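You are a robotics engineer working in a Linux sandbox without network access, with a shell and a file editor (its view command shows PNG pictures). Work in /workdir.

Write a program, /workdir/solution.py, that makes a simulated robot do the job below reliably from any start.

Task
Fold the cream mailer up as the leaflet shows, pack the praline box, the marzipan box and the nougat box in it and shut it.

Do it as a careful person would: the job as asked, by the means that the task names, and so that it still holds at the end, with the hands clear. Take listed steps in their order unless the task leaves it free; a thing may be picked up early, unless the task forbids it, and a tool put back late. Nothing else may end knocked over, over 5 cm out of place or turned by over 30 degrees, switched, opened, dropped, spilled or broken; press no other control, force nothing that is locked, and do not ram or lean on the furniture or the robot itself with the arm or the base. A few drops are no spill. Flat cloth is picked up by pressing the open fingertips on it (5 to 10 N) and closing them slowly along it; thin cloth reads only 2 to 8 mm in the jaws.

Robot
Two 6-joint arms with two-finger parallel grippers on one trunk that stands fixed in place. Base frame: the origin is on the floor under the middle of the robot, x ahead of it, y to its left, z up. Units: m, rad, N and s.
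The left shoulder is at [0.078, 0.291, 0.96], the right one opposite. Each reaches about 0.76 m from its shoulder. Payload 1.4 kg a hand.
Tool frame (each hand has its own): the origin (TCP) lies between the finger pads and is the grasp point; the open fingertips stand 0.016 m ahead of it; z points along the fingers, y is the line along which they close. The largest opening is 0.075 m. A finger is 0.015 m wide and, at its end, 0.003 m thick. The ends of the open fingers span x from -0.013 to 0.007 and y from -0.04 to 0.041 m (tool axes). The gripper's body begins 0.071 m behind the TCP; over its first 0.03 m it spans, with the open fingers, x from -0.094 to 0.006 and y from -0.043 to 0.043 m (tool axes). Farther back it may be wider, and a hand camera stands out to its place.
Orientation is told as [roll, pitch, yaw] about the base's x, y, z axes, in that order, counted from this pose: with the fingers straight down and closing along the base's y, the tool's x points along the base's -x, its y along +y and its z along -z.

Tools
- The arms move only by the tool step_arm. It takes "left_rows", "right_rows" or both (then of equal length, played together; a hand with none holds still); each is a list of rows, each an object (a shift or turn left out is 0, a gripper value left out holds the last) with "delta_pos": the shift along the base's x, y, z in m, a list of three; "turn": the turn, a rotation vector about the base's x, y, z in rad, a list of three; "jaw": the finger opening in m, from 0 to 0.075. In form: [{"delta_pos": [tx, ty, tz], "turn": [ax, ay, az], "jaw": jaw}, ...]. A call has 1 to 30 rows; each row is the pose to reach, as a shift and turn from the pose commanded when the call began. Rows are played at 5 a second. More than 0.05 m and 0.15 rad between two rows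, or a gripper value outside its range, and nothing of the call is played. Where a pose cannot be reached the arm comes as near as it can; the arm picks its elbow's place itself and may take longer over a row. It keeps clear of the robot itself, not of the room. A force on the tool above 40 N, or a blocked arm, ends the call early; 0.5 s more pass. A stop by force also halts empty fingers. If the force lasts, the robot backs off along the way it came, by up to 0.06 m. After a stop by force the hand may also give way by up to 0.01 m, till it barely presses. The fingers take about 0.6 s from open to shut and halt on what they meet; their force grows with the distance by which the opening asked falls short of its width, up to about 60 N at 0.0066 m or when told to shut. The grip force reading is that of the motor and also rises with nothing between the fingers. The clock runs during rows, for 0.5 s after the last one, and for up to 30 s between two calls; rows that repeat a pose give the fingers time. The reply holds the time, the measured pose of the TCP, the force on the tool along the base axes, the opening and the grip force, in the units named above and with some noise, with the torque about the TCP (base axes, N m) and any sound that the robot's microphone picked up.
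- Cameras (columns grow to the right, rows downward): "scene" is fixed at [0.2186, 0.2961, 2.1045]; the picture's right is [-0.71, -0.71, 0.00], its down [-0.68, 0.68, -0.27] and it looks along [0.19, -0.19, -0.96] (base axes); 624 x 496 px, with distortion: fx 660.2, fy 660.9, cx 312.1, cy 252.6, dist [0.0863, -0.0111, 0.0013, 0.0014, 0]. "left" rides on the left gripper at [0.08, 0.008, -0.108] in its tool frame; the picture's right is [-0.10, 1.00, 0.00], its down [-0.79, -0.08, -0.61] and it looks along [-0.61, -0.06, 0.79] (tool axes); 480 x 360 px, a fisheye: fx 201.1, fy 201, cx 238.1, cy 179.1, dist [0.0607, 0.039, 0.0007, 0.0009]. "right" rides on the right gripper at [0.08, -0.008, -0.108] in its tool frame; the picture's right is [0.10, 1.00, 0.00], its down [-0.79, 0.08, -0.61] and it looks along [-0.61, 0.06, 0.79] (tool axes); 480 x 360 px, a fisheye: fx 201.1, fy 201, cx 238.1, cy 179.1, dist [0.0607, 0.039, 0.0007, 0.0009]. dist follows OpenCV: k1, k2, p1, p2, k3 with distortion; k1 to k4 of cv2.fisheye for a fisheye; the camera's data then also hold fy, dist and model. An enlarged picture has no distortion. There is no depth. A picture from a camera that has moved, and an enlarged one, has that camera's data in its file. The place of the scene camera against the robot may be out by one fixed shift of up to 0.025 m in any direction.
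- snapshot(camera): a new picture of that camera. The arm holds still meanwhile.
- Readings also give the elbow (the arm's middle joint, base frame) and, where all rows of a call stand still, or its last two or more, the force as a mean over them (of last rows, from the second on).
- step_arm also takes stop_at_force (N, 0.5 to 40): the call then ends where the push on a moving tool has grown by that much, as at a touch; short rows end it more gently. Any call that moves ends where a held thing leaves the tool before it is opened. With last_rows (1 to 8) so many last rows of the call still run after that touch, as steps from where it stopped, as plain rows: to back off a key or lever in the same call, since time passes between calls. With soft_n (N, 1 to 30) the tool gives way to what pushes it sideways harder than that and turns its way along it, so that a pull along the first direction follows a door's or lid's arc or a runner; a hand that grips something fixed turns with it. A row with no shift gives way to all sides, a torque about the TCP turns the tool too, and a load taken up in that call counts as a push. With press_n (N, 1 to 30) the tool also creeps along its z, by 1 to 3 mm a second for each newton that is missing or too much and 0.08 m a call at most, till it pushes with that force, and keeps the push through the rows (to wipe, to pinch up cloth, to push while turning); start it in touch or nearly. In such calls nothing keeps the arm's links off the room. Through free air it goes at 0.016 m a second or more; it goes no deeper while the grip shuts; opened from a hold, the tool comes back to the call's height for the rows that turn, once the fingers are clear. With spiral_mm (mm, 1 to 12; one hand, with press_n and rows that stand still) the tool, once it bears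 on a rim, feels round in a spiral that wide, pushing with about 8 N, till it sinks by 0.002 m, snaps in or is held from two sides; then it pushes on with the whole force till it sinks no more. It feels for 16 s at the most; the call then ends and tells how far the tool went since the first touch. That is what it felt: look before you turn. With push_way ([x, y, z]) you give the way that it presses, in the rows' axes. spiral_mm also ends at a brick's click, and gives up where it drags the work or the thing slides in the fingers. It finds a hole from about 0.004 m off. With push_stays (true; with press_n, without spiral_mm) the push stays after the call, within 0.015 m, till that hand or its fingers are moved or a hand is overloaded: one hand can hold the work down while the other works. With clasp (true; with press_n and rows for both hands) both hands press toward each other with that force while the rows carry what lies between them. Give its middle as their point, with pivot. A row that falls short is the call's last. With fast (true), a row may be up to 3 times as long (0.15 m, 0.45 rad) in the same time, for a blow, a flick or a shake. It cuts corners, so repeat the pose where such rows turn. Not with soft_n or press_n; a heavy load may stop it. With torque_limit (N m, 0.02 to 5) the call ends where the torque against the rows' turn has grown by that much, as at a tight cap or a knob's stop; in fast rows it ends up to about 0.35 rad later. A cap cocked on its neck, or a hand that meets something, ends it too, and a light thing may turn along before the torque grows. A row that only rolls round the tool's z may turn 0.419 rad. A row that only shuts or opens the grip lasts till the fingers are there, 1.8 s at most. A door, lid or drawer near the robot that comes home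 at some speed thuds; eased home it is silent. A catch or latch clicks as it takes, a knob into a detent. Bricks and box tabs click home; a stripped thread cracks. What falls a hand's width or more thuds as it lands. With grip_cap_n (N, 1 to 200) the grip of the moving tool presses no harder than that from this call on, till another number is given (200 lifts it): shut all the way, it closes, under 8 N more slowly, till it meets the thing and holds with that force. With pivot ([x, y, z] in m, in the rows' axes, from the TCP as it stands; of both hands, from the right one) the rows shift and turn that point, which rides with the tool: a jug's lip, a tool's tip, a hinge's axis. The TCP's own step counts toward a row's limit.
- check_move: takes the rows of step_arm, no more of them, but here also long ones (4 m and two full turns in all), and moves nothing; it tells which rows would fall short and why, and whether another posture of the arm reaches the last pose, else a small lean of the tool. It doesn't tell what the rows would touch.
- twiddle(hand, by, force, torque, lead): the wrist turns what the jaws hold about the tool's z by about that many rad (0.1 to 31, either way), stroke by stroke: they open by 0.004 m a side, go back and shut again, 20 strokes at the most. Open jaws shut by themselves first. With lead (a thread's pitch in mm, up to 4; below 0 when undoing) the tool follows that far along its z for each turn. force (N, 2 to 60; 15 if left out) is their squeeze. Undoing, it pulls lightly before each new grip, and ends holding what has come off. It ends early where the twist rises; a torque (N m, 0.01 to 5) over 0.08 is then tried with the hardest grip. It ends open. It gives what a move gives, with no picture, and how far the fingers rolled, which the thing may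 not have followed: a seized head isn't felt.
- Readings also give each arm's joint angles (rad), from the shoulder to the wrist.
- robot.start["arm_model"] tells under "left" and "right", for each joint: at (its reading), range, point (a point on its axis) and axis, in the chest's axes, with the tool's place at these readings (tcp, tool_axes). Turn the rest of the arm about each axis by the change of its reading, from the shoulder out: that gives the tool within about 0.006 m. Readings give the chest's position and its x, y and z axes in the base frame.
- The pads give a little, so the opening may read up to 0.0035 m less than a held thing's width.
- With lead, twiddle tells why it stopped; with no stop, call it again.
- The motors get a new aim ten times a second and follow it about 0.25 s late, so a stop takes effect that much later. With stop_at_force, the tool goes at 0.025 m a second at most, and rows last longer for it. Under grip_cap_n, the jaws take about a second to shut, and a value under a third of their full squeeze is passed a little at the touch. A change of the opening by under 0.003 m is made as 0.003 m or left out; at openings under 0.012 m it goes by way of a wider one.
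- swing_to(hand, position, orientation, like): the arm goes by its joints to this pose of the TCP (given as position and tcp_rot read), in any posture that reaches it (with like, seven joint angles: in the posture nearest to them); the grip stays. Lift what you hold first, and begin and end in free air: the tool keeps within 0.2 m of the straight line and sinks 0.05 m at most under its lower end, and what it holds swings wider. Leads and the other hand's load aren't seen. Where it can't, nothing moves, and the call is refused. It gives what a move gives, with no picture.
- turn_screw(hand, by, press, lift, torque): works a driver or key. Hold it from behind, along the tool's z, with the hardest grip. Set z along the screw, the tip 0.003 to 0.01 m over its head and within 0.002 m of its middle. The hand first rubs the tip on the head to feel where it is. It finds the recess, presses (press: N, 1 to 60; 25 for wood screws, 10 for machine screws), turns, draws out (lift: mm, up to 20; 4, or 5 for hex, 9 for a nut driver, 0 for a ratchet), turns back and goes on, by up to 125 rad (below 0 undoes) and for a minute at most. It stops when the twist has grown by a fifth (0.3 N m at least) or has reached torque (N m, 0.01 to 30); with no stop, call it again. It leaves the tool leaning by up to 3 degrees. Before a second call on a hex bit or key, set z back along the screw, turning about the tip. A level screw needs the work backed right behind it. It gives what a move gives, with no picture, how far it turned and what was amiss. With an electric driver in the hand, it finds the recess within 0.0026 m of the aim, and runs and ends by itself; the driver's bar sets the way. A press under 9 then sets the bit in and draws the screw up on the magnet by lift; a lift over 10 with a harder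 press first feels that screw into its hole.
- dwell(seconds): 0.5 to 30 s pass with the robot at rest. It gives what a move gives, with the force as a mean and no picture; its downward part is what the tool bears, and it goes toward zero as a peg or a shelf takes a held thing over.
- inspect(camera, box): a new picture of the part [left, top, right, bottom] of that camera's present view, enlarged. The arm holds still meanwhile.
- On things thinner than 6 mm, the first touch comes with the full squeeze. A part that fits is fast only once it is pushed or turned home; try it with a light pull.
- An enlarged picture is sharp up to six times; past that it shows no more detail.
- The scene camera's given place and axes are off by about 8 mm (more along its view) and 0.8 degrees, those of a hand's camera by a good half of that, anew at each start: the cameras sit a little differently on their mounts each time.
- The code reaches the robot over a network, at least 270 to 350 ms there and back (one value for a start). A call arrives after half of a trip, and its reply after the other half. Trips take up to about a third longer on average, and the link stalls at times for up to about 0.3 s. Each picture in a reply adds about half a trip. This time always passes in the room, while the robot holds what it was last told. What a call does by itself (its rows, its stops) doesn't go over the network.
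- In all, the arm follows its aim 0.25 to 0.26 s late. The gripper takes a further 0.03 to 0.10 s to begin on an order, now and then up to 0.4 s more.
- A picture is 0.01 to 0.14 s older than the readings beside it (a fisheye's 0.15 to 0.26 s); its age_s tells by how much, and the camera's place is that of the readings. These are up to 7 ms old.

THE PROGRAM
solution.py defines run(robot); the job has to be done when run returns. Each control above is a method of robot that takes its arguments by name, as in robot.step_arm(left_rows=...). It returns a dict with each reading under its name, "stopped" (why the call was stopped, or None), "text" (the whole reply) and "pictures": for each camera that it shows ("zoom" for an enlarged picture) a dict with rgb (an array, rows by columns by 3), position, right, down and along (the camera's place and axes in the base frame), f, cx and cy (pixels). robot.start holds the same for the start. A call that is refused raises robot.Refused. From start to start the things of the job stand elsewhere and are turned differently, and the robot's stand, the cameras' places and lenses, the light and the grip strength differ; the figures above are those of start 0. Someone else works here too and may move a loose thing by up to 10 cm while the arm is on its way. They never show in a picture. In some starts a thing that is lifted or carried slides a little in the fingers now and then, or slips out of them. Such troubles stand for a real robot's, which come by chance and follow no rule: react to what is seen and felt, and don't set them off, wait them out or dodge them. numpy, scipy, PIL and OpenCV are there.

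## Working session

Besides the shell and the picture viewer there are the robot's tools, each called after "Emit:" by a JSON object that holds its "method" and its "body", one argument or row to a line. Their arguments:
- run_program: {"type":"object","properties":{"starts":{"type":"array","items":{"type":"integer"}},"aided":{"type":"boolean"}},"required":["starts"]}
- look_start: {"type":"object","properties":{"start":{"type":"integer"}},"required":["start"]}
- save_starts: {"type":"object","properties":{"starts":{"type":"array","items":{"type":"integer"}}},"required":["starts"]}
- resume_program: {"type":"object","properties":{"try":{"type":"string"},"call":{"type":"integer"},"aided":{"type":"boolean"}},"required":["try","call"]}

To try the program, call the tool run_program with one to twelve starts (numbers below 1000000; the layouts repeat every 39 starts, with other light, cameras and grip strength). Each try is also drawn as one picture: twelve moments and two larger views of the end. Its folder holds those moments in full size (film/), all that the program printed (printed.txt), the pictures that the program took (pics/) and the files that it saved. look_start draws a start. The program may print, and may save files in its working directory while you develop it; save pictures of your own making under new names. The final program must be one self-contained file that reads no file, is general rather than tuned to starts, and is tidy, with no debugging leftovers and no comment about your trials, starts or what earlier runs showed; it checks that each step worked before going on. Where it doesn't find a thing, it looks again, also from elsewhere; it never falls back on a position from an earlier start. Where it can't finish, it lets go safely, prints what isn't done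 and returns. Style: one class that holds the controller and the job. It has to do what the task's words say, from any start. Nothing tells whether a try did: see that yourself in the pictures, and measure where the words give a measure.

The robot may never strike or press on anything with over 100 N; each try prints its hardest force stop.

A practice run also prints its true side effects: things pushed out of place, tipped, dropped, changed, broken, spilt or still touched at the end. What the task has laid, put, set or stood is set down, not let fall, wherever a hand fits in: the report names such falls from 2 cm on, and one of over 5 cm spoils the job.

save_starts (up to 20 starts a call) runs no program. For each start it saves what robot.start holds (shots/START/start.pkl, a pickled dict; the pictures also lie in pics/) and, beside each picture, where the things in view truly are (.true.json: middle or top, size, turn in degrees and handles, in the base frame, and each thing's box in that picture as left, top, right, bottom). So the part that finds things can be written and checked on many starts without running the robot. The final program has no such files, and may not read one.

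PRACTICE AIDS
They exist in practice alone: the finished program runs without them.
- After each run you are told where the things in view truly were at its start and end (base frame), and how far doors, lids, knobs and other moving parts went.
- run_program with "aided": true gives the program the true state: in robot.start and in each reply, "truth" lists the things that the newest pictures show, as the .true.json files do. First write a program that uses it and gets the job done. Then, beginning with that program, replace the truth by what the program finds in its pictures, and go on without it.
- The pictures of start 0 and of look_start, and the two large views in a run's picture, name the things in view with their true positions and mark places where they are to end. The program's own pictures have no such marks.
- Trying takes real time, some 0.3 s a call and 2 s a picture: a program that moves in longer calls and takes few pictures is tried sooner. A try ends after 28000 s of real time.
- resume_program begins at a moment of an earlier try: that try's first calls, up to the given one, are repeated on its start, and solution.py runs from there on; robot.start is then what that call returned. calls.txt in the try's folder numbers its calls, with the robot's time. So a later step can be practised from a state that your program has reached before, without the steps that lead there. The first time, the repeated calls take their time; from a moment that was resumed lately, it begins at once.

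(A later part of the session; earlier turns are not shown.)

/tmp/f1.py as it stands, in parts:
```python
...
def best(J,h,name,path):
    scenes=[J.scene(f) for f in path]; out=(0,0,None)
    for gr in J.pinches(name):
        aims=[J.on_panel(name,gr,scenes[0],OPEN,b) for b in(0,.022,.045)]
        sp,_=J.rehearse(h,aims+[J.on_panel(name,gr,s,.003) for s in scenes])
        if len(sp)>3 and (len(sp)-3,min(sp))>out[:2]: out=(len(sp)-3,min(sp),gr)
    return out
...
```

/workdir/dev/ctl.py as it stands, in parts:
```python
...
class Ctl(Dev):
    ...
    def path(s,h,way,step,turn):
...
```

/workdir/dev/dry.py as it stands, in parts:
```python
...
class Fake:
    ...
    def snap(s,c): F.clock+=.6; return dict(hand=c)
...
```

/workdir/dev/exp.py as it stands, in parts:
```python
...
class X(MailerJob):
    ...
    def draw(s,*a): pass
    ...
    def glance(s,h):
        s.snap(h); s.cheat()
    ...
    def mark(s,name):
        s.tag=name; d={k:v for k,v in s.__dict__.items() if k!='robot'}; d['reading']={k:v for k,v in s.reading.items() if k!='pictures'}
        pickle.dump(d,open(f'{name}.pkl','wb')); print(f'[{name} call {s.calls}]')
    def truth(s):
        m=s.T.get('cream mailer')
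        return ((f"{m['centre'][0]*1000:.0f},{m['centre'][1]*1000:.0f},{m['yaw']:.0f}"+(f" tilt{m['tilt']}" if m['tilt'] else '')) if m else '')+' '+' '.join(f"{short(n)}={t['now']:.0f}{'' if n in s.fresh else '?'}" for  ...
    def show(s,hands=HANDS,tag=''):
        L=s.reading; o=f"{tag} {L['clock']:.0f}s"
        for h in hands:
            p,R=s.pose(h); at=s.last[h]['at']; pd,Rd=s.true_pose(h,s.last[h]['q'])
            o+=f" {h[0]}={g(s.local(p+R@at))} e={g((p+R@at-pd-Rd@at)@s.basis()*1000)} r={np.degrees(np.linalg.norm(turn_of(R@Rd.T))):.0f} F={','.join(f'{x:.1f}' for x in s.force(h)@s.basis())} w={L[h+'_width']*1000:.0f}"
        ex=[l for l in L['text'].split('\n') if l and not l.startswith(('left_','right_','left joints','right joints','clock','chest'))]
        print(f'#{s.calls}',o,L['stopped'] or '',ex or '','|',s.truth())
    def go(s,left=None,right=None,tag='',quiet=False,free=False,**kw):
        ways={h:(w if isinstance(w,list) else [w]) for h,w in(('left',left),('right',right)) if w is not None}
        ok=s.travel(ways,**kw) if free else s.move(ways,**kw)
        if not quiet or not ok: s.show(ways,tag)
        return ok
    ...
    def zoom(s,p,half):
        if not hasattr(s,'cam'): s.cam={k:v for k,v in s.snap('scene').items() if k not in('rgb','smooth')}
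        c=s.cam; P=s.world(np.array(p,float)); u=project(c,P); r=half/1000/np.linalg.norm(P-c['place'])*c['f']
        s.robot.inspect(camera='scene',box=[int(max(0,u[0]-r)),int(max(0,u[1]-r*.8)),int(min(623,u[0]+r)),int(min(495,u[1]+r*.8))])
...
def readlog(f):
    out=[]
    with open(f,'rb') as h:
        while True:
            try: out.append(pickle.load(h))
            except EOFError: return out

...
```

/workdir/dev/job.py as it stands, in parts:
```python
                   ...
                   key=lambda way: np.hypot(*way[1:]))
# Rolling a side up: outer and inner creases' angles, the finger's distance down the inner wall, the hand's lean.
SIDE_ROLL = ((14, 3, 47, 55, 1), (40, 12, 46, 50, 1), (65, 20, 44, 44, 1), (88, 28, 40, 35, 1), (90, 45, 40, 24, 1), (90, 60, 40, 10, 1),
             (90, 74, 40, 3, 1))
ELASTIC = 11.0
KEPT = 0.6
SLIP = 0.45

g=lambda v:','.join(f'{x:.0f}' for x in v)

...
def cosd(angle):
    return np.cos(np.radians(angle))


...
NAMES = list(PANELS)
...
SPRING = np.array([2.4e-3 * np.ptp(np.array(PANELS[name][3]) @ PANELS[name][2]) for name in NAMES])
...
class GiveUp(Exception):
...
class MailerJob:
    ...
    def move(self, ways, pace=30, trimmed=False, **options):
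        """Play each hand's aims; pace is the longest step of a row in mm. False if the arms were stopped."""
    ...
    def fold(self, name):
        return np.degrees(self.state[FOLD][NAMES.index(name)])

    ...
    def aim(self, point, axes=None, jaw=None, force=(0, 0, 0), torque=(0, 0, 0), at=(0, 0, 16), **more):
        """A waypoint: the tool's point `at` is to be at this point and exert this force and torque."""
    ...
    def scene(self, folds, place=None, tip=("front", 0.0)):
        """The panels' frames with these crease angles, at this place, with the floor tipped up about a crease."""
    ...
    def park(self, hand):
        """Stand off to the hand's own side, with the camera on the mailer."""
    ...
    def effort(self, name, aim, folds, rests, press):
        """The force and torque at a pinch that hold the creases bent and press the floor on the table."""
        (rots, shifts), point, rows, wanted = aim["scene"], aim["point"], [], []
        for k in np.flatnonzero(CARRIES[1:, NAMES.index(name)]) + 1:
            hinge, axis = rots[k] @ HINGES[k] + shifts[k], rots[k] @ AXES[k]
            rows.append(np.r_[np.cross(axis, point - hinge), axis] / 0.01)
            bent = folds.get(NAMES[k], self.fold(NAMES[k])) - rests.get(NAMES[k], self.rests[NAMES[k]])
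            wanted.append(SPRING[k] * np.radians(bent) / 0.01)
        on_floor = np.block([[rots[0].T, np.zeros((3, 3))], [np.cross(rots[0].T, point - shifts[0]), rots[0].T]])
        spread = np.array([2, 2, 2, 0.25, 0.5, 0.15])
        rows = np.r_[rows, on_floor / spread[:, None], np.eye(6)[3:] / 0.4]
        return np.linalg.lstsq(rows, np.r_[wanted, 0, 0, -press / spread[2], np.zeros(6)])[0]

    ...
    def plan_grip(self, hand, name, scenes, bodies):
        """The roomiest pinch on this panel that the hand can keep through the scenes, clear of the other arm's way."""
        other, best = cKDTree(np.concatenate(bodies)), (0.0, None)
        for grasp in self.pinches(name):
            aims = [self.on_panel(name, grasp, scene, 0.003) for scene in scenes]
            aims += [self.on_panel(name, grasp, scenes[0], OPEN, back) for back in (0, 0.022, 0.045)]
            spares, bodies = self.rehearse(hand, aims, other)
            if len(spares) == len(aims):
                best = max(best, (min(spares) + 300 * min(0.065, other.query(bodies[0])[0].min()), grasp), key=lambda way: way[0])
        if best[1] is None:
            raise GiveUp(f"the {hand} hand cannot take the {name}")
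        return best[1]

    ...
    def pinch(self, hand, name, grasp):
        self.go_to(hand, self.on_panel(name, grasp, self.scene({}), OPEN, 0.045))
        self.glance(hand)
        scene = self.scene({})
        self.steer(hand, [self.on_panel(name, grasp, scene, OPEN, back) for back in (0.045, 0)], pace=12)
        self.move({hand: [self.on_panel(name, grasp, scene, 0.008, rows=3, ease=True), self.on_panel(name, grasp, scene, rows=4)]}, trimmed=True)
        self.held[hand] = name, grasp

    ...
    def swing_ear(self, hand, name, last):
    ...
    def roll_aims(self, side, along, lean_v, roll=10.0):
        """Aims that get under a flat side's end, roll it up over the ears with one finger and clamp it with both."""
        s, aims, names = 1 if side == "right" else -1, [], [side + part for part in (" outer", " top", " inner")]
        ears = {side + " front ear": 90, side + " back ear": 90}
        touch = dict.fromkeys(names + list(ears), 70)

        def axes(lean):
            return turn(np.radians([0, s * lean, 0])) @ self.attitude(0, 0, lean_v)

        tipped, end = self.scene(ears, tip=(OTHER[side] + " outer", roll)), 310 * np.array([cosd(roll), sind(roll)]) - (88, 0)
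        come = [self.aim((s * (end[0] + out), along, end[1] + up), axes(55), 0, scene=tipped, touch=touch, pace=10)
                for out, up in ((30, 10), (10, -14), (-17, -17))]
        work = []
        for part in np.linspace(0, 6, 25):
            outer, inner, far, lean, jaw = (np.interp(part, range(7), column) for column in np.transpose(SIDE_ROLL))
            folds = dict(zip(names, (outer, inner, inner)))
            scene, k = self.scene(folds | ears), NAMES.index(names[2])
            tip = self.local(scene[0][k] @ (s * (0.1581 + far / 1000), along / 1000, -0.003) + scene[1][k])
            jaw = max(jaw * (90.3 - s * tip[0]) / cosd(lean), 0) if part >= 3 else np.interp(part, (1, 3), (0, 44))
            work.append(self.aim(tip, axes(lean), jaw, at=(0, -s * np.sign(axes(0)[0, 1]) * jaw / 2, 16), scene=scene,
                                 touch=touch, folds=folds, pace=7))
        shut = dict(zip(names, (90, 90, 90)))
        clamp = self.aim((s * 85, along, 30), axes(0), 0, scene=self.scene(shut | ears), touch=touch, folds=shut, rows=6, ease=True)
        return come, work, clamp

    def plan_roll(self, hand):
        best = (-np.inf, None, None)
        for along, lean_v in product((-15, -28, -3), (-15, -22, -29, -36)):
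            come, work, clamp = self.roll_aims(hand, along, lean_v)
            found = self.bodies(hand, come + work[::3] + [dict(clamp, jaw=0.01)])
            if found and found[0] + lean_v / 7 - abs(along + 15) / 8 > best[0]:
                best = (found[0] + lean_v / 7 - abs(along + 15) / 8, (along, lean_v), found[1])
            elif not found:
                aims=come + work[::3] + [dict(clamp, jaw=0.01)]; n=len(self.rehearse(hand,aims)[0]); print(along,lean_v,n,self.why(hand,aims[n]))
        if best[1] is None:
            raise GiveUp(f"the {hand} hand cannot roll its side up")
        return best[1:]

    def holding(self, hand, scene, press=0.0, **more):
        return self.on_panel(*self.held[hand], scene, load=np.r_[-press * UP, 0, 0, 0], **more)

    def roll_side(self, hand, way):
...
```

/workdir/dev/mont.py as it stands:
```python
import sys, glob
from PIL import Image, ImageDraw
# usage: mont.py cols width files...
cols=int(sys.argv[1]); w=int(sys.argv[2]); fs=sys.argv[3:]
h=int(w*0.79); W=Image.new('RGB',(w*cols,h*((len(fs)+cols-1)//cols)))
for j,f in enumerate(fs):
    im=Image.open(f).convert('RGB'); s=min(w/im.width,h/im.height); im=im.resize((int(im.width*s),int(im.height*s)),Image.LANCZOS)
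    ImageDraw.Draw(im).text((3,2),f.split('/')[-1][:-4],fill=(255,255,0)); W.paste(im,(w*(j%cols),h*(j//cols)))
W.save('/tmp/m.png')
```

```bash
cd /workdir; cat > solution.py <<'EOF'
import sys, re; sys.path.insert(0,'/workdir/dev')
from exp import *
def run(robot):
    J=X(robot,('041',154)); A=J.attitude
    print({k:round(v) for k,v in J.rests.items() if abs(v)>1},[round(J.fold(n)) for n in NAMES])
    h='right'; o='left'; ears=[h+' front ear',h+' back ear']
    way,b=J.plan_roll(h); print(way)
    gr=J.plan_grip(o,'front',[J.scene({}),J.scene({'front':88}),J.scene({'front':88},tip=('left outer',10))],b); print(gr[0]*1000,gr[1][:,2].round(1))
    J.pinch(o,'front',gr); J.move({o:[J.holding(o,J.scene({'front':88}),8,rows=3,folds={'front':88})]}); J.show([o]); J.mark('held')
    for n in ears:
        J.swing_ear(h,n,156); J.park(h); J.glance(h); print(J.truth()); J.mark(n[6:-4]+'ear')
    J.roll_side(h,way); J.draw(); J.zoom((60,0,30),120); J.snap('left'); J.snap('right')
EOF
time python3 dev/dry.py 12
```

```text
{'front': 88, 'back': 86, 'lid': -31, 'right front ear': -10, 'right back ear': -38, 'right wing': 1, 'left front ear': -10, 'left back ear': -38} [0, 88, 86, -31, 0, -10, -38, 0, 0, 0, 1, -10, -38, 0, 0, 0, 0]
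-28 -29 11 front@6,0,-23=-2 floor@6,0,16=23 table@6,-2,16=25
-28 -36 10 front@6,0,-15=-0 floor@6,-2,16=29 table@6,-2,16=32
-3 -15 11 joint2=-99 right wing@-92,-22,-53=20 lid@-92,0,-53=22
(-15, -15)
[ -43.3 -101.8    0. ] [0.6 0.8 0. ]
[held] 12s
right front ear ['46,-39,80/-82,-54', '44,-56,70/-84,-53', '44,-56,70/-84,-53', '44,-56,70/-84,-53', '46,-39,80/-82,-54', '47,0,88/-76,-50', '47,20,86/-74,-45', '47,20,86/-74,-45']
429,204,-90 FW=81? RFE=-10 LFE=-10 BW=86? RBE=-38 LBE=-38? L=-31?
[frontear] 41s
right back ear ['79,-0,62/0,-100', '73,-51,45/-54,-84', '73,-51,45/-54,-84', '76,-35,54/-17,-92', '78,-18,60/23,-80', '78,-18,60/23,-80', '78,-18,60/49,-41', '79,-0,62/62,-0', '64,-0,77/66,50', '64,-19,75/70,55']
   run:11 swing_ear:1224 (10 rows) right~right wing -1@10
   run:11 swing_ear:1224 (17 rows) right table -1@5, right~right wing -4@1
   run:11 swing_ear:1224 (9 rows) right~right wing -0@2
   run:11 swing_ear:1227 (31 rows) right table -1@19, right~right wing -0@6
429,204,-90 FW=81? RFE=-10 LFE=-10 BW=86? RBE=-38 LBE=-38? L=-31?
[backear] 80s
dry time 113
real	0m8.679s
user	0m8.715s
sys	0m0.092s
```

Emit:
{"method": "resume_program", "body": {
  "try": "041_start12",
  "call": 154,
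  "aided": true
}}

```text
start 12: the program ran to its end; ended at 536 s after 46 calls; force stops 0; side effects: parcel front is still touched; parcel right inner is still touched; picture: runs/044_start12/film.png
truly, at the start (base frame, m): cream mailer middle [0.421, 0.167, 0.721], turned -84.0 degrees; praline box middle [0.623, -0.085, 0.739], turned -102.0 degrees; cream mailer inside top [0.425, 0.168, 0.723], turned -84.0 degrees; marzipan box middle [0.607, -0.161, 0.738], turned -102.0 degrees; nougat box middle [0.59, -0.237, 0.738], turned -102.0 degrees; cream mailer front wall middle [0.336, 0.158, 0.721], turned to 0.0 degrees (shut 90.0, open 0.0); cream mailer right front ear middle [0.348, 0.05, 0.721], turned to -0.0 degrees (shut 90.0, open 0.0); cream mailer right outer wall middle [0.433, 0.048, 0.721], turned to -0.0 degrees (shut 90.0, open 0.0); cream mailer left front ear middle [0.326, 0.267, 0.721], turned to -0.0 degrees (shut 90.0, open 0.0); cream mailer right wall top middle [0.437, 0.013, 0.721], turned to 0.0 degrees (shut 90.0, open 0.0); cream mailer right inner wall middle [0.441, -0.021, 0.721], turned to 0.0 degrees (shut 90.0, open 0.0); cream mailer left outer wall middle [0.408, 0.287, 0.721], turned to -0.0 degrees (shut 90.0, open 0.0); cream mailer back wall middle [0.506, 0.176, 0.721], turned to -0.0 degrees (shut 90.0, open 0.0); cream mailer right back ear middle [0.516, 0.068, 0.721], turned to 0.0 degrees (shut 90.0, open 0.0); cream mailer left wall top middle [0.405, 0.321, 0.721], turned to 0.0 degrees (shut 90.0, open 0.0); cream mailer left back ear middle [0.493, 0.284, 0.721], turned to 0.0 degrees (shut 90.0, open 0.0)
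truly, at the end (base frame, m): cream mailer middle [0.429, 0.205, 0.721], turned -90.0 degrees; praline box middle [0.623, -0.085, 0.739], turned -102.0 degrees; cream mailer inside top [0.433, 0.205, 0.723], turned -90.0 degrees; marzipan box middle [0.607, -0.161, 0.738], turned -102.0 degrees; nougat box middle [0.59, -0.237, 0.738], turned -102.0 degrees; cream mailer right wall top middle [0.429, 0.12, 0.785], turned to 88.8 degrees (shut 90.0, open 0.0); cream mailer right inner wall middle [0.429, 0.155, 0.782], turned to 5.6 degrees (shut 90.0, open 0.0); cream mailer right outer wall middle [0.429, 0.117, 0.753], turned to 90.4 degrees (shut 90.0, open 0.0); cream mailer right front ear middle [0.398, 0.12, 0.753], turned to 90.0 degrees (shut 90.0, open 0.0); cream mailer front wall middle [0.374, 0.205, 0.753], turned to 87.8 degrees (shut 90.0, open 0.0); cream mailer left front ear middle [0.37, 0.313, 0.751], turned to -10.7 degrees (shut 90.0, open 0.0); cream mailer right back ear middle [0.463, 0.121, 0.754], turned to 93.4 degrees (shut 90.0, open 0.0); cream mailer left outer wall middle [0.43, 0.325, 0.722], turned to 0.8 degrees (shut 90.0, open 0.0); cream mailer right lid wing middle [0.521, 0.104, 0.826], turned to 1.2 degrees (shut 90.0, open 0.0); cream mailer back wall middle [0.487, 0.204, 0.753], turned to 83.7 degrees (shut 90.0, open 0.0); cream mailer left wall top middle [0.43, 0.36, 0.722], turned to 1.0 degrees (shut 90.0, open 0.0)
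truly, parts that move: cream mailer front wall turns from 90 (shut) to 0 (open) degrees: 0 at the start, 0 to 146 on the way, 87.8 at the end; cream mailer right front ear turns from 90 (shut) to 0 (open) degrees: -0 at the start, -25.2 to 156.8 on the way, 90 at the end; cream mailer right outer wall turns from 90 (shut) to 0 (open) degrees: -0 at the start, -0 to 90.7 on the way, 90.4 at the end; cream mailer left front ear turns from 90 (shut) to 0 (open) degrees: -0 at the start, -25.2 to -0 on the way, -10.7 at the end; cream mailer right wall top turns from 90 (shut) to 0 (open) degrees: 0 at the start, 0 to 88.8 on the way, 88.8 at the end; cream mailer right inner wall turns from 90 (shut) to 0 (open) degrees: 0 at the start, 0 to 12.9 on the way, 5.6 at the end; cream mailer left outer wall turns from 90 (shut) to 0 (open) degrees: -0 at the start, -0 to 7.5 on the way, 0.8 at the end; cream mailer back wall turns from 90 (shut) to 0 (open) degrees: -0 at the start, -0 to 86.2 on the way, 83.7 at the end
: -38} [0, 88, 86, -31, 0, -10, -38, 0, 0, 0, 1, -10, -38, 0, 0, 0, 0]
-28 -29 11 front@6,0,-23=-2 floor@6,0,16=23 table@6,-2,16=25
-28 -36 10 front@6,0,-15=-0 floor@6,-2,16=29 table@6,-2,16=32
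-3 -15 11 joint2=-99 right wing@-92,-22,-53=20 lid@-92,0,-53=22
(-15, -15)
[ -43.3 -101.8    0. ] [0.6 0.8 0. ]
#159  426s l=-45,-57,46 e=-1,-1,-3 r=1 F=-0.3,-0.3,-6.1 w=3   | 429,204,-90 FW=88 RFE=-10 LFE=-10 BW=86 RBE=-38? LBE=-38 L=-31?
[held call 159]
right front ear ['46,-39,80/-82,-54', '44,-56,70/-84,-53', '44,-56,70/-84,-53', '44,-56,70/-84,-53', '46,-39,80/-82,-54', '47,0,88/-76,-50', '47,20,86/-74,-45', '47,20,86/-74,-45']
#167 peak 156 448s r=51,-33,21 e=0,-1,1 r=0 F=0.3,-1.5,0.5 w=0   | 429,204,-90 FW=88 RFE=157 LFE=-10 BW=86 RBE=-38 LBE=-38 L=-31?
429,204,-90 FW=88 RFE=86 LFE=-10 BW=86 RBE=-38? LBE=-38 L=-31?
[frontear call 170]
right back ear ['79,-0,62/0,-100', '73,-51,45/-54,-84', '73,-51,45/-54,-84', '76,-35,54/-17,-92', '78,-18,60/23,-80', '78,-18,60/23,-80', '78,-18,60/49,-41', '79,-0,62/62,-0', '64,-0,77/66,50', '64,-19,75/70,55']
#180 peak 156 488s r=49,35,21 e=-1,1,1 r=1 F=0.5,-0.2,1.7 w=0   | 429,204,-90 FW=88 RFE=86 LFE=-10 BW=80 RBE=158 LBE=-38? L=-31
429,204,-90 FW=88 RFE=86 LFE=-10 BW=80 RBE=90? LBE=-38 L=-31?
[backear call 184]
#187 peak  509s r=227,-14,40 e=-0,1,0 r=0 F=0.3,-0.4,-0.3 w=0   | 429,205,-90 tilt9 FW=90 RFE=86 LFE=-11 LOW=8 BW=82 RBE=90? LBE=-37 L=-31?
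#191 peak 40,12,12 518s r=168,-15,81 e=5,-0,-6 r=1 F=-1.5,0.2,-0.1 w=0   | 429,204,-90 FW=88 RFE=86 ROW=40 LFE=-11 RWT=9 RIW=8 BW=82 RBE=90 LBE=-36? L=-31?
#192 peak 65,20,20 521s r=105,-16,113 e=-2,-1,5 r=1 F=-0.2,-0.3,0.2 w=22   | 429,204,-90 FW=88 RFE=88 ROW=80 LFE=-11 RWT=7 RIW=6 BW=82 RBE=90 LBE=-36? L=-31?
#193 peak 88,28,28 523s r=61,-12,96 e=4,3,-0 r=1 F=-2.4,0.1,-1.3 w=38   | 429,204,-90 FW=88 RFE=90 ROW=90 LFE=-11 RWT=37 RIW=13 BW=82 RBE=90 LBE=-36? L=-31?
#194 peak 90,45,45 526s r=43,-12,90 e=-1,3,18 r=1 F=-5.2,1.2,-5.1 w=52   | 429,204,-90 FW=88 RFE=90 ROW=90 LFE=-11 RWT=55 RIW=12 BW=82 RBE=91 LBE=-36? L=-31?
#195 peak 90,60,60 529s r=42,-12,76 e=-5,3,25 r=2 F=-6.4,2.1,-10.5 w=47   | 429,205,-90 FW=88 RFE=96 ROW=91 LFE=-11 RWT=71 RIW=9 BW=82 RBE=92 LBE=-36? L=-31?
#196 peak 90,74,74 530s r=52,-10,69 e=-7,5,35 r=3 F=-8.3,3.8,-18.8 w=33   | 429,205,-90 FW=88 RFE=98 ROW=91 LFE=-11 RWT=77 RIW=10 BW=82 RBE=93 LBE=-36? L=-31?
#197 peak  534s r=76,-7,68 e=-9,8,38 r=4 F=-2.3,1.7,-10.4 w=0   | 429,205,-90 FW=88 RFE=90 ROW=90 LFE=-11 RWT=88 RIW=6 BW=83 RBE=93 LBE=-36? L=-31?
```

```bash
cd /workdir
ls runs/044_start12/pics | tail -5; python3 dev/mont.py 3 560 $(ls runs/044_start12/pics/*.png | tail -3)
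```

```text
251_zoom.png
252_left.json
252_left.png
253_right.json
253_right.png
```

View /tmp/m.png

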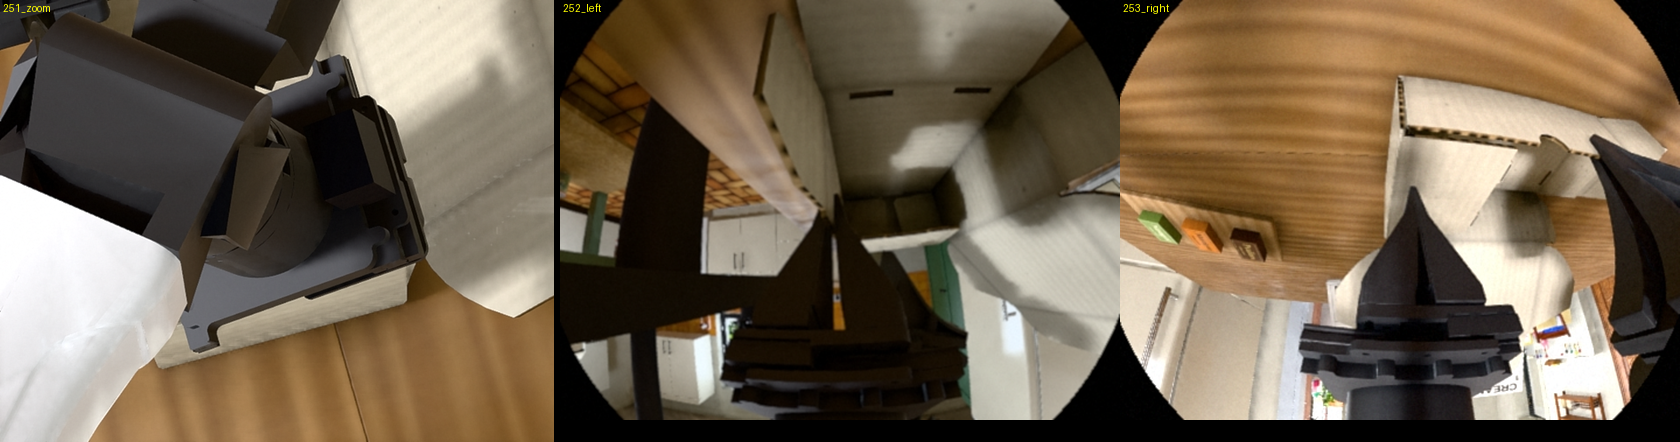

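```bash
cd /workdir; python3 - <<'EOF'
import re
s=open('dev/job.py').read()
a=s.index("# Rolling a side up"); b=s.index("ELASTIC = ")
s=s[:a]+'''# Rolling a side up: its three creases' angles, the finger's distance down the inner wall, the hand's lean.
SIDE_ROLL = ((14, 3, 3, 47, 55), (40, 8, 8, 46, 50), (65, 8, 8, 44, 44), (90, 12, 8, 42, 35), (90, 45, 10, 42, 24),
             (90, 80, 10, 42, 12), (90, 94, 25, 42, 6), (90, 94, 48, 42, 2), (90, 92, 70, 42, 0))
'''+s[b:]
s=s.replace('''        for part in np.linspace(0, 6, 25):
            outer, inner, far, lean, jaw = (np.interp(part, range(7), column) for column in np.transpose(SIDE_ROLL))
            folds = dict(zip(names, (outer, inner, inner)))
''','''        for part in np.linspace(0, 8, 33):
            *angles, far, lean = (np.interp(part, range(9), column) for column in np.transpose(SIDE_ROLL))
            folds = dict(zip(names, angles))
''')
s=s.replace("jaw = max(jaw * (90.3 - s * tip[0]) / cosd(lean), 0) if part >= 3 else np.interp(part, (1, 3), (0, 44))","jaw = (98 - s * tip[0]) / cosd(lean) if part >= 4 else np.interp(part, (1, 4), (0, 60))")
s=s.replace('''clamp = self.aim((s * 85, along, 30)''','''clamp = self.aim((s * 85, along, 22)''')
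s=s.replace("SLIP = 0.45\n","SLIP = 0.45\nYIELD = 18.0\n")
s=s.replace("wanted.append(SPRING[k] * np.radians(bent) / 0.01)","wanted.append(SPRING[k] * np.radians(np.clip(bent, -YIELD, YIELD)) / 0.01)")
open('dev/job.py','w').write(s)
EOF
cat > solution.py <<'EOF'
import sys, re; sys.path.insert(0,'/workdir/dev')
from exp import *
def run(robot):
    J=X(robot,('044',184)); A=J.attitude
    h='right'; o='left'
    way,b=J.plan_roll(h); print(way)
    J.roll_side(h,way); print(J.reading['text'][-200:]); J.draw(); J.snap('left'); J.snap('right'); J.mark('clamped')
    J.move({h:[J.aim((85,way[0],22),jaw=24,rows=4),J.aim((85,way[0],90))]},12); J.park(h); J.glance(h); J.glance(o); print(J.truth())
EOF
time python3 dev/dry.py 12
```

```text
-15 -36 14 front@6,19,-42=-3 right outer@6,0,-60=11 floor@6,2,16=12
-28 -22 14 front@6,15,-32=-1 floor@6,2,16=13 table@6,2,16=16
-28 -29 12 front@6,0,-23=-1 floor@6,0,16=25 table@6,-2,16=26
-28 -36 11 front@6,0,-15=-0 floor@6,0,16=31 table@6,-2,16=33
-3 -15 12 joint2=-99 right wing@-92,-22,-53=21 lid@-92,0,-53=25
(-15, -15)

[clamped] 36sTraceback (most recent call last):
  File "/workdir/dev/dry.py", line 90, in <module>
    runpy.run_path('/workdir/solution.py')['run'](F); print('dry time',round(F.clock))
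    ~~~~~~~~~~~~~~~~~~~~~~~~~~~~~~~~~~~~~~~~~~~~~^^^
  File "/workdir/solution.py", line 8, in run
    J.move({h:[J.aim((85,way[0],22),jaw=24,rows=4),J.aim((85,way[0],90))]},12); J.park(h); J.glance(h); J.glance(o); print(J.truth())
    ~~~~~~^^^^^^^^^^^^^^^^^^^^^^^^^^^^^^^^^^^^^^^^^^^^^^^^^^^^^^^^^^^^^^^^^^^^
  File "/workdir/dev/dry.py", line 61, in checked
    plans={h:s.plan(h,a,pace) for h,a in ways.items()}; n=max(map(len,plans.values())); worst={}; state=s.state.copy()
             ~~~~~~^^^^^^^^^^
  File "/workdir/dev/job.py", line 316, in plan
    q = self.reach(hand, start + (end - start) * part - rot @ at, rot, rows[-1]["q"])
  File "/workdir/dev/job.py", line 325, in reach
    raise GiveUp(f"the {hand} hand cannot reach {np.round(place, 3)} {np.round(q, 2)}")
job.GiveUp: the right hand cannot reach [0.4 0.1 0.8] [0.9 1.4 0.3 1.2 1.8 0.9]

real	0m2.496s
user	0m2.492s
sys	0m0.132s
```

```bash
cd /workdir; python3 - <<'EOF'
s=open('solution.py').read()
s=s.replace("J.aim((85,way[0],90))]","J.aim((85,way[0]-25,85),A(0,0,-24))]")
open('solution.py','w').write(s)
s=open('dev/job.py').read()
a=s.index("            elif not found:\n                aims=come"); b=s.index("        if best[1] is None:\n            raise GiveUp(f\"the {hand} hand cannot roll")
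s=s[:a]+s[b:]
open('dev/job.py','w').write(s)
EOF
python3 dev/dry.py 12
```

```text
(-15, -15)

[clamped] 36s
429,204,-90 FW=88 RFE=86 LFE=-10 BW=80 RBE=90? LBE=-38 L=-31?
dry time 45
```

Emit:
{"method": "resume_program", "body": {
  "try": "044_start12",
  "call": 184,
  "aided": true
}}

```text
start 12: the program ran to its end; ended at 557 s after 24 calls; force stops 0; side effects: parcel front is still touched; picture: runs/045_start12/film.png
truly, at the start (base frame, m): cream mailer middle [0.421, 0.167, 0.721], turned -84.0 degrees; praline box middle [0.623, -0.085, 0.739], turned -102.0 degrees; cream mailer inside top [0.425, 0.168, 0.723], turned -84.0 degrees; marzipan box middle [0.607, -0.161, 0.738], turned -102.0 degrees; nougat box middle [0.59, -0.237, 0.738], turned -102.0 degrees; cream mailer front wall middle [0.336, 0.158, 0.721], turned to 0.0 degrees (shut 90.0, open 0.0); cream mailer right front ear middle [0.348, 0.05, 0.721], turned to -0.0 degrees (shut 90.0, open 0.0); cream mailer right outer wall middle [0.433, 0.048, 0.721], turned to -0.0 degrees (shut 90.0, open 0.0); cream mailer left front ear middle [0.326, 0.267, 0.721], turned to -0.0 degrees (shut 90.0, open 0.0); cream mailer right wall top middle [0.437, 0.013, 0.721], turned to 0.0 degrees (shut 90.0, open 0.0); cream mailer right inner wall middle [0.441, -0.021, 0.721], turned to 0.0 degrees (shut 90.0, open 0.0); cream mailer left outer wall middle [0.408, 0.287, 0.721], turned to -0.0 degrees (shut 90.0, open 0.0); cream mailer back wall middle [0.506, 0.176, 0.721], turned to -0.0 degrees (shut 90.0, open 0.0); cream mailer right back ear middle [0.516, 0.068, 0.721], turned to 0.0 degrees (shut 90.0, open 0.0); cream mailer left wall top middle [0.405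, 0.321, 0.721], turned to 0.0 degrees (shut 90.0, open 0.0); cream mailer left back ear middle [0.493, 0.284, 0.721], turned to 0.0 degrees (shut 90.0, open 0.0)
truly, at the end (base frame, m): cream mailer middle [0.43, 0.206, 0.721], turned -90.0 degrees; praline box middle [0.623, -0.085, 0.739], turned -102.0 degrees; cream mailer inside top [0.434, 0.206, 0.723], turned -90.0 degrees; marzipan box middle [0.607, -0.161, 0.738], turned -102.0 degrees; nougat box middle [0.59, -0.237, 0.738], turned -102.0 degrees; cream mailer front wall middle [0.375, 0.206, 0.753], turned to 87.4 degrees (shut 90.0, open 0.0); cream mailer left front ear middle [0.37, 0.314, 0.751], turned to -10.7 degrees (shut 90.0, open 0.0); cream mailer left outer wall middle [0.43, 0.326, 0.722], turned to 0.7 degrees (shut 90.0, open 0.0); cream mailer right wall top middle [0.431, 0.079, 0.774], turned to 46.3 degrees (shut 90.0, open 0.0); cream mailer right inner wall middle [0.431, 0.109, 0.787], turned to 64.3 degrees (shut 90.0, open 0.0); cream mailer back wall middle [0.488, 0.206, 0.753], turned to 83.4 degrees (shut 90.0, open 0.0); cream mailer left wall top middle [0.429, 0.361, 0.722], turned to 1.0 degrees (shut 90.0, open 0.0); cream mailer right outer wall middle [0.431, 0.098, 0.746], turned to 51.6 degrees (shut 90.0, open 0.0); cream mailer left back ear middle [0.501, 0.31, 0.75], turned to -36.6 degrees (shut 90.0, open 0.0); cream mailer right front ear middle [0.399, 0.119, 0.753], turned to 85.6 degrees (shut 90.0, open 0.0); cream mailer left inner wall middle [0.429, 0.395, 0.724], turned to 0.6 degrees (shut 90.0, open 0.0)
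truly, parts that move: cream mailer front wall turns from 90 (shut) to 0 (open) degrees: 0 at the start, 0 to 89.5 on the way, 87.4 at the end; cream mailer right front ear turns from 90 (shut) to 0 (open) degrees: -0 at the start, -10.5 to 156.8 on the way, 85.6 at the end; cream mailer right outer wall turns from 90 (shut) to 0 (open) degrees: -0 at the start, -0 to 90.4 on the way, 51.6 at the end; cream mailer left front ear turns from 90 (shut) to 0 (open) degrees: -0 at the start, -10.7 to -0 on the way, -10.7 at the end; cream mailer right wall top turns from 90 (shut) to 0 (open) degrees: 0 at the start, 0 to 88 on the way, 46.3 at the end; cream mailer right inner wall turns from 90 (shut) to 0 (open) degrees: 0 at the start, 0 to 109.2 on the way, 64.3 at the end; cream mailer left outer wall turns from 90 (shut) to 0 (open) degrees: -0 at the start, -0 to 7.4 on the way, 0.7 at the end; cream mailer back wall turns from 90 (shut) to 0 (open) degrees: -0 at the start, -0 to 86 on the way, 83.4 at the end
(-15, -15)
#190 peak  513s r=227,-16,37 e=-0,-1,-3 r=0 F=2.8,-1.6,0.6 w=0   | 428,205,-91 tilt9 FW=90 RFE=86 LFE=-11 LOW=7 BW=81 RBE=90? LBE=-37 L=-31?
#194 peak 40,8,8 522s r=174,-14,78 e=4,1,-5 r=1 F=-0.3,-0.6,0.7 w=0   | 430,205,-90 FW=88 RFE=86 ROW=37 LFE=-11 RWT=9 RIW=8 BW=81 RBE=90 LBE=-37? L=-31?
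#195 peak 65,8,8 525s r=125,-16,111 e=-2,-1,3 r=1 F=-0.5,-0.2,0.2 w=20   | 430,205,-90 FW=88 RFE=87 ROW=69 LFE=-11 RWT=8 RIW=7 BW=81 RBE=90 LBE=-37? L=-31?
#196 peak 90,12,8 528s r=77,-12,112 e=2,3,0 r=0 F=-1.9,0.0,-1.0 w=39   | 430,205,-90 FW=88 RFE=90 ROW=90 LFE=-11 RWT=12 RIW=10 BW=81 RBE=90 LBE=-37? L=-31?
#197 peak 90,45,10 530s r=51,-13,99 e=-0,2,3 r=1 F=-1.4,-0.5,-0.6 w=52   | 430,205,-90 FW=88 RFE=90 ROW=90 LFE=-11 RWT=42 RIW=14 BW=81 RBE=90 LBE=-37? L=-31?
#198 peak 90,80,10 532s r=35,-14,77 e=-5,1,9 r=2 F=-0.6,-0.6,-1.1 w=59   | 430,205,-90 FW=88 RFE=90 ROW=90 LFE=-11 RWT=69 RIW=14 BW=82 RBE=90 LBE=-37? L=-31?
#199 peak 90,94,25 534s r=37,-14,51 e=-6,1,4 r=1 F=-0.0,-0.6,-2.0 w=55   | 430,205,-90 FW=88 RFE=90 ROW=90 LFE=-11 RWT=76 RIW=37 BW=82 RBE=90 LBE=-37? L=-31?
#200 peak 90,94,48 536s r=48,-19,30 e=-5,-4,-3 r=1 F=1.5,-0.6,-0.4 w=45   | 430,205,-90 FW=88 RFE=90 ROW=90 LFE=-11 RWT=83 RIW=58 BW=83 RBE=90 LBE=-37? L=-31?
#201 peak 90,92,70 538s r=65,-19,15 e=-1,-4,-10 r=1 F=2.6,-0.7,2.6 w=32   | 430,205,-90 FW=88 RFE=90 ROW=90 LFE=-11 RWT=88 RIW=76 BW=83 RBE=89 LBE=-37 L=-31?
#202 peak  546s r=86,-17,19 e=1,-2,-3 r=0 F=0.3,-0.1,1.6 w=9   | 430,206,-90 FW=87 RFE=90 ROW=90 LFE=-11 RWT=71 RIW=109 BW=83 RBE=90 LBE=-37 L=-31?
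lbow: [0.2359, -0.083, 1.0109]
right joints allow a turn about the tool's z of: [1.222, 0.0]
chest position: [-0.0, -0.0, 0.9599]
chest axes: [[1.0, 0.0, 0.0001], [0.0, 1.0, 0.0], [-0.0001, 0.0, 1.0]]
[clamped call 204]
430,206,-90 FW=87 RFE=86 ROW=52 LFE=-11 RWT=46 RIW=64 BW=83 RBE=90? LBE=-37 L=-31?
```

```bash
cd /workdir; cat > solution.py <<'EOF'
import sys, re; sys.path.insert(0,'/workdir/dev')
from exp import *
def run(robot):
    J=X(robot,('045',200)); A=J.attitude
    h='right'; o='left'; ax=A(0,0,-15); s=1
    def lead(u,z,jaw,F=(0,0),**k): return J.aim((u,-15,z),ax,jaw,(F[0],0,F[1]),at=(0,-s*np.sign(ax[0,1])*jaw/2,16),**k)
    J.go(None,[lead(66,28,30,(1,0),rows=4)],tag='a')
    J.go(None,[lead(73,26,22,(2,0),rows=3)],tag='b')
    J.go(None,[lead(78,24,16,(3,0),rows=3)],tag='c')
    J.go(None,[lead(80,22,13,(4,-1),rows=3)],tag='d'); J.snap('left')
    J.go(None,[lead(80,15,13,(4,-3),rows=4)],tag='e')
    J.go(None,[lead(80,10,13,(6,-6),rows=4)],tag='f'); J.snap('left')
    J.go(None,[J.aim((85,-15,10),ax,0,rows=5)],tag='g')
    J.go(None,[J.aim((85,-15,10),ax,0,(0,0,-15),rows=5)],tag='h'); J.snap('left')
    J.go(None,[J.aim((85,-15,10),ax,22,rows=5)],tag='open')
    J.move({h:[J.aim((85,-40,85),A(0,0,-24))]},12); J.park(h); J.glance(h); J.glance(o); print(J.truth())
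EOF
python3 dev/dry.py 12
```

```text
   run:7 (4 rows) right~right outer -1@1, right~right inner -2@4
   run:8 (3 rows) right~right outer -0@1, right~right inner -4@3
   run:9 (3 rows) right~right front ear -0@1, right~right outer -0@1, right~right top -0@3, right~right inner -5@1
   run:10 (3 rows) right~right front ear -1@1, right~right outer -0@1, right~right top -2@3, right~right inner -4@2
   run:11 (4 rows) right~right front ear -1@4, right~right outer -0@4, right~right top -3@3, right~right inner -5@4
   run:12 (4 rows) right~right front ear -1@4, right~right outer -0@4, right~right top -3@1, right~right inner -5@3
   run:13 (5 rows) right~right front ear -4@1, right~right back ear -4@1, right~right outer -3@1, right~right top -4@3, right~right inner -5@3
   run:14 (5 rows) right~right front ear -3@1, right~right back ear -3@1, right~right outer -2@5, right~right top -4@1, right~right inner -4@1
   run:15 (5 rows) right~right inner -4@1
   run:16 (9 rows) right~right inner -4@2
430,205,-90 FW=88 RFE=90 ROW=90 LFE=-11 RWT=83 RIW=58 BW=83 RBE=90 LBE=-37? L=-31?
dry time 27
```

Emit:
{"method": "resume_program", "body": {
  "try": "045_start12",
  "call": 200,
  "aided": true
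}}

```text
start 12: the program ran to its end; ended at 563 s after 16 calls; force stops 0; side effects: parcel front is still touched; picture: runs/046_start12/film.png
truly, at the start (base frame, m): cream mailer middle [0.421, 0.167, 0.721], turned -84.0 degrees; praline box middle [0.623, -0.085, 0.739], turned -102.0 degrees; cream mailer inside top [0.425, 0.168, 0.723], turned -84.0 degrees; marzipan box middle [0.607, -0.161, 0.738], turned -102.0 degrees; nougat box middle [0.59, -0.237, 0.738], turned -102.0 degrees; cream mailer front wall middle [0.336, 0.158, 0.721], turned to 0.0 degrees (shut 90.0, open 0.0); cream mailer right front ear middle [0.348, 0.05, 0.721], turned to -0.0 degrees (shut 90.0, open 0.0); cream mailer right outer wall middle [0.433, 0.048, 0.721], turned to -0.0 degrees (shut 90.0, open 0.0); cream mailer left front ear middle [0.326, 0.267, 0.721], turned to -0.0 degrees (shut 90.0, open 0.0); cream mailer right wall top middle [0.437, 0.013, 0.721], turned to 0.0 degrees (shut 90.0, open 0.0); cream mailer right inner wall middle [0.441, -0.021, 0.721], turned to 0.0 degrees (shut 90.0, open 0.0); cream mailer left outer wall middle [0.408, 0.287, 0.721], turned to -0.0 degrees (shut 90.0, open 0.0); cream mailer back wall middle [0.506, 0.176, 0.721], turned to -0.0 degrees (shut 90.0, open 0.0); cream mailer right back ear middle [0.516, 0.068, 0.721], turned to 0.0 degrees (shut 90.0, open 0.0); cream mailer left wall top middle [0.405, 0.321, 0.721], turned to 0.0 degrees (shut 90.0, open 0.0); cream mailer left back ear middle [0.493, 0.284, 0.721], turned to 0.0 degrees (shut 90.0, open 0.0)
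truly, at the end (base frame, m): cream mailer middle [0.429, 0.201, 0.722], turned -90.0 degrees; praline box middle [0.623, -0.085, 0.739], turned -102.0 degrees; cream mailer inside top [0.433, 0.201, 0.723], turned -90.0 degrees; marzipan box middle [0.607, -0.161, 0.738], turned -102.0 degrees; nougat box middle [0.59, -0.237, 0.738], turned -102.0 degrees; cream mailer front wall middle [0.374, 0.202, 0.753], turned to 87.6 degrees (shut 90.0, open 0.0); cream mailer left front ear middle [0.37, 0.31, 0.751], turned to -10.7 degrees (shut 90.0, open 0.0); cream mailer left outer wall middle [0.43, 0.321, 0.722], turned to 0.5 degrees (shut 90.0, open 0.0); cream mailer right wall top middle [0.428, 0.116, 0.786], turned to 70.6 degrees (shut 90.0, open 0.0); cream mailer back wall middle [0.487, 0.201, 0.753], turned to 82.8 degrees (shut 90.0, open 0.0); cream mailer left wall top middle [0.43, 0.356, 0.722], turned to 1.0 degrees (shut 90.0, open 0.0); cream mailer left back ear middle [0.502, 0.305, 0.75], turned to -36.6 degrees (shut 90.0, open 0.0); cream mailer right outer wall middle [0.428, 0.113, 0.753], turned to 89.8 degrees (shut 90.0, open 0.0); cream mailer right inner wall middle [0.428, 0.12, 0.756], turned to 108.4 degrees (shut 90.0, open 0.0); cream mailer right lid wing middle [0.522, 0.101, 0.826], turned to 1.3 degrees (shut 90.0, open 0.0); cream mailer left inner wall middle [0.43, 0.391, 0.723], turned to 0.6 degrees (shut 90.0, open 0.0)
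truly, parts that move: cream mailer front wall turns from 90 (shut) to 0 (open) degrees: 0 at the start, 0 to 89.5 on the way, 87.6 at the end; cream mailer right front ear turns from 90 (shut) to 0 (open) degrees: -0 at the start, -0 to 90.1 on the way, 89.5 at the end; cream mailer right outer wall turns from 90 (shut) to 0 (open) degrees: -0 at the start, -0 to 90.4 on the way, 89.8 at the end; cream mailer left front ear turns from 90 (shut) to 0 (open) degrees: -0 at the start, -10.7 to -0 on the way, -10.7 at the end; cream mailer right wall top turns from 90 (shut) to 0 (open) degrees: 0 at the start, 0 to 87.5 on the way, 70.6 at the end; cream mailer right inner wall turns from 90 (shut) to 0 (open) degrees: 0 at the start, 0 to 111.6 on the way, 108.4 at the end; cream mailer left outer wall turns from 90 (shut) to 0 (open) degrees: -0 at the start, -0 to 7.4 on the way, 0.5 at the end; cream mailer back wall turns from 90 (shut) to 0 (open) degrees: -0 at the start, -0 to 83.4 on the way, 82.8 at the end
#201 a 538s r=63,-14,32 e=-3,1,4 r=1 F=-0.0,0.8,-4.5 w=30   | 430,205,-90 FW=88 RFE=89 ROW=89 LFE=-11 RWT=84 RIW=72 BW=83 RBE=89 LBE=-37? L=-31?
#202 b 540s r=72,-15,28 e=-1,1,2 r=1 F=2.2,-0.1,0.2 w=22   | 430,205,-90 FW=88 RFE=89 ROW=89 LFE=-11 RWT=88 RIW=77 BW=83 RBE=89 LBE=-37? L=-31?
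#203 c 541s r=77,-15,28 e=-1,0,4 r=0 F=3.0,0.1,-0.5 w=18   | 430,205,-90 FW=88 RFE=89 ROW=89 LFE=-11 RWT=80 RIW=89 BW=83 RBE=90 LBE=-37? L=-31?
#204 d 543s r=86,-15,29 e=-0,-0,-0 r=0 F=0.0,0.0,0.0 w=13 stopped in row 4 (right hand): the held thing left the tool; the commanded pose is now the measured one ['stopped in row 4 (right hand): the held thing left the tool; the commanded pose is now the measured one'] | 430,205,-90 FW=88 RFE=90 ROW=90 LFE=-11 RWT=70 RIW=104 BW=83 RBE=90 LBE=-37? L=-31?
#206 e 546s r=81,-15,24 e=1,-0,9 r=0 F=3.0,0.7,-5.6 w=13   | 430,205,-90 FW=88 RFE=90 ROW=90 LFE=-11 RWT=70 RIW=105 BW=83 RBE=90 LBE=-37? L=-31?
#207 f 548s r=89,-18,4 e=9,-3,-6 r=2 F=5.8,-0.5,-2.8 w=12   | 429,200,-91 FW=88 RFE=90 ROW=90 LFE=-11 RWT=69 RIW=109 BW=83 RBE=90 LBE=-37 L=-31?
#209 g 550s r=89,-17,8 e=4,-2,-2 r=1 F=-0.2,-0.0,1.2 w=8   | 429,201,-90 FW=88 RFE=90 ROW=90 LFE=-11 RWT=68 RIW=112 BW=83 RBE=90 LBE=-37 L=-31?
#210 h 552s r=89,-18,4 e=4,-3,-6 r=2 F=-0.7,0.6,-17.3 w=8   | 429,201,-90 FW=88 RFE=90 ROW=90 LFE=-11 RWT=69 RIW=111 BW=83 RBE=90 LBE=-37 L=-31?
#212 open 555s r=92,-16,7 e=7,-1,-3 r=2 F=-1.0,0.2,-0.7 w=22   | 429,201,-90 FW=88 RFE=90 ROW=90 LFE=-11 RWT=71 RIW=108 BW=83 RBE=90 LBE=-37 L=-31?
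429,201,-90 FW=88 RFE=90 ROW=90 LFE=-11 RWT=71 RIW=108 BW=83 RBE=90? LBE=-37 L=-31?
```

```bash
cd /workdir; python3 dev/mont.py 3 620 $(ls runs/046_start12/pics/*.png | tail -5); python3 - <<'EOF'
import sys; sys.path.insert(0,'/workdir/dev')
from exp import *
for r in ('045','046'):
  for e in readlog(f'/workdir/runs/{r}_start12/log.pkl'):
    if e['name']=='step_arm' and e['call']>=200:
        print(r,e['call'],[l for l in e['reply']['text'].split('\n') if not l.startswith(('left_','right_','left joints','right joints','clock','chest'))],[k for k in e['reply'] if 'sound' in k or 'heard' in k], e['reply']['right_grip_force'])
EOF
```

```text
045 200 [] [] 0.2
045 201 [] [] 1.2
045 202 [] [] 24.1
045 205 [] [] 0.0
045 206 [] [] 0.1
046 201 [] [] 0.4
046 202 [] [] 0.8
046 203 [] [] 8.0
046 204 ['stopped in row 4 (right hand): the held thing left the tool; the commanded pose is now the measured one'] [] 6.2
046 206 [] [] 5.0
046 207 [] [] 1.9
046 209 [] [] 50.9
046 210 [] [] 51.0
046 212 [] [] 0.0
046 213 [] [] 0.0
046 214 [] [] 0.1
```

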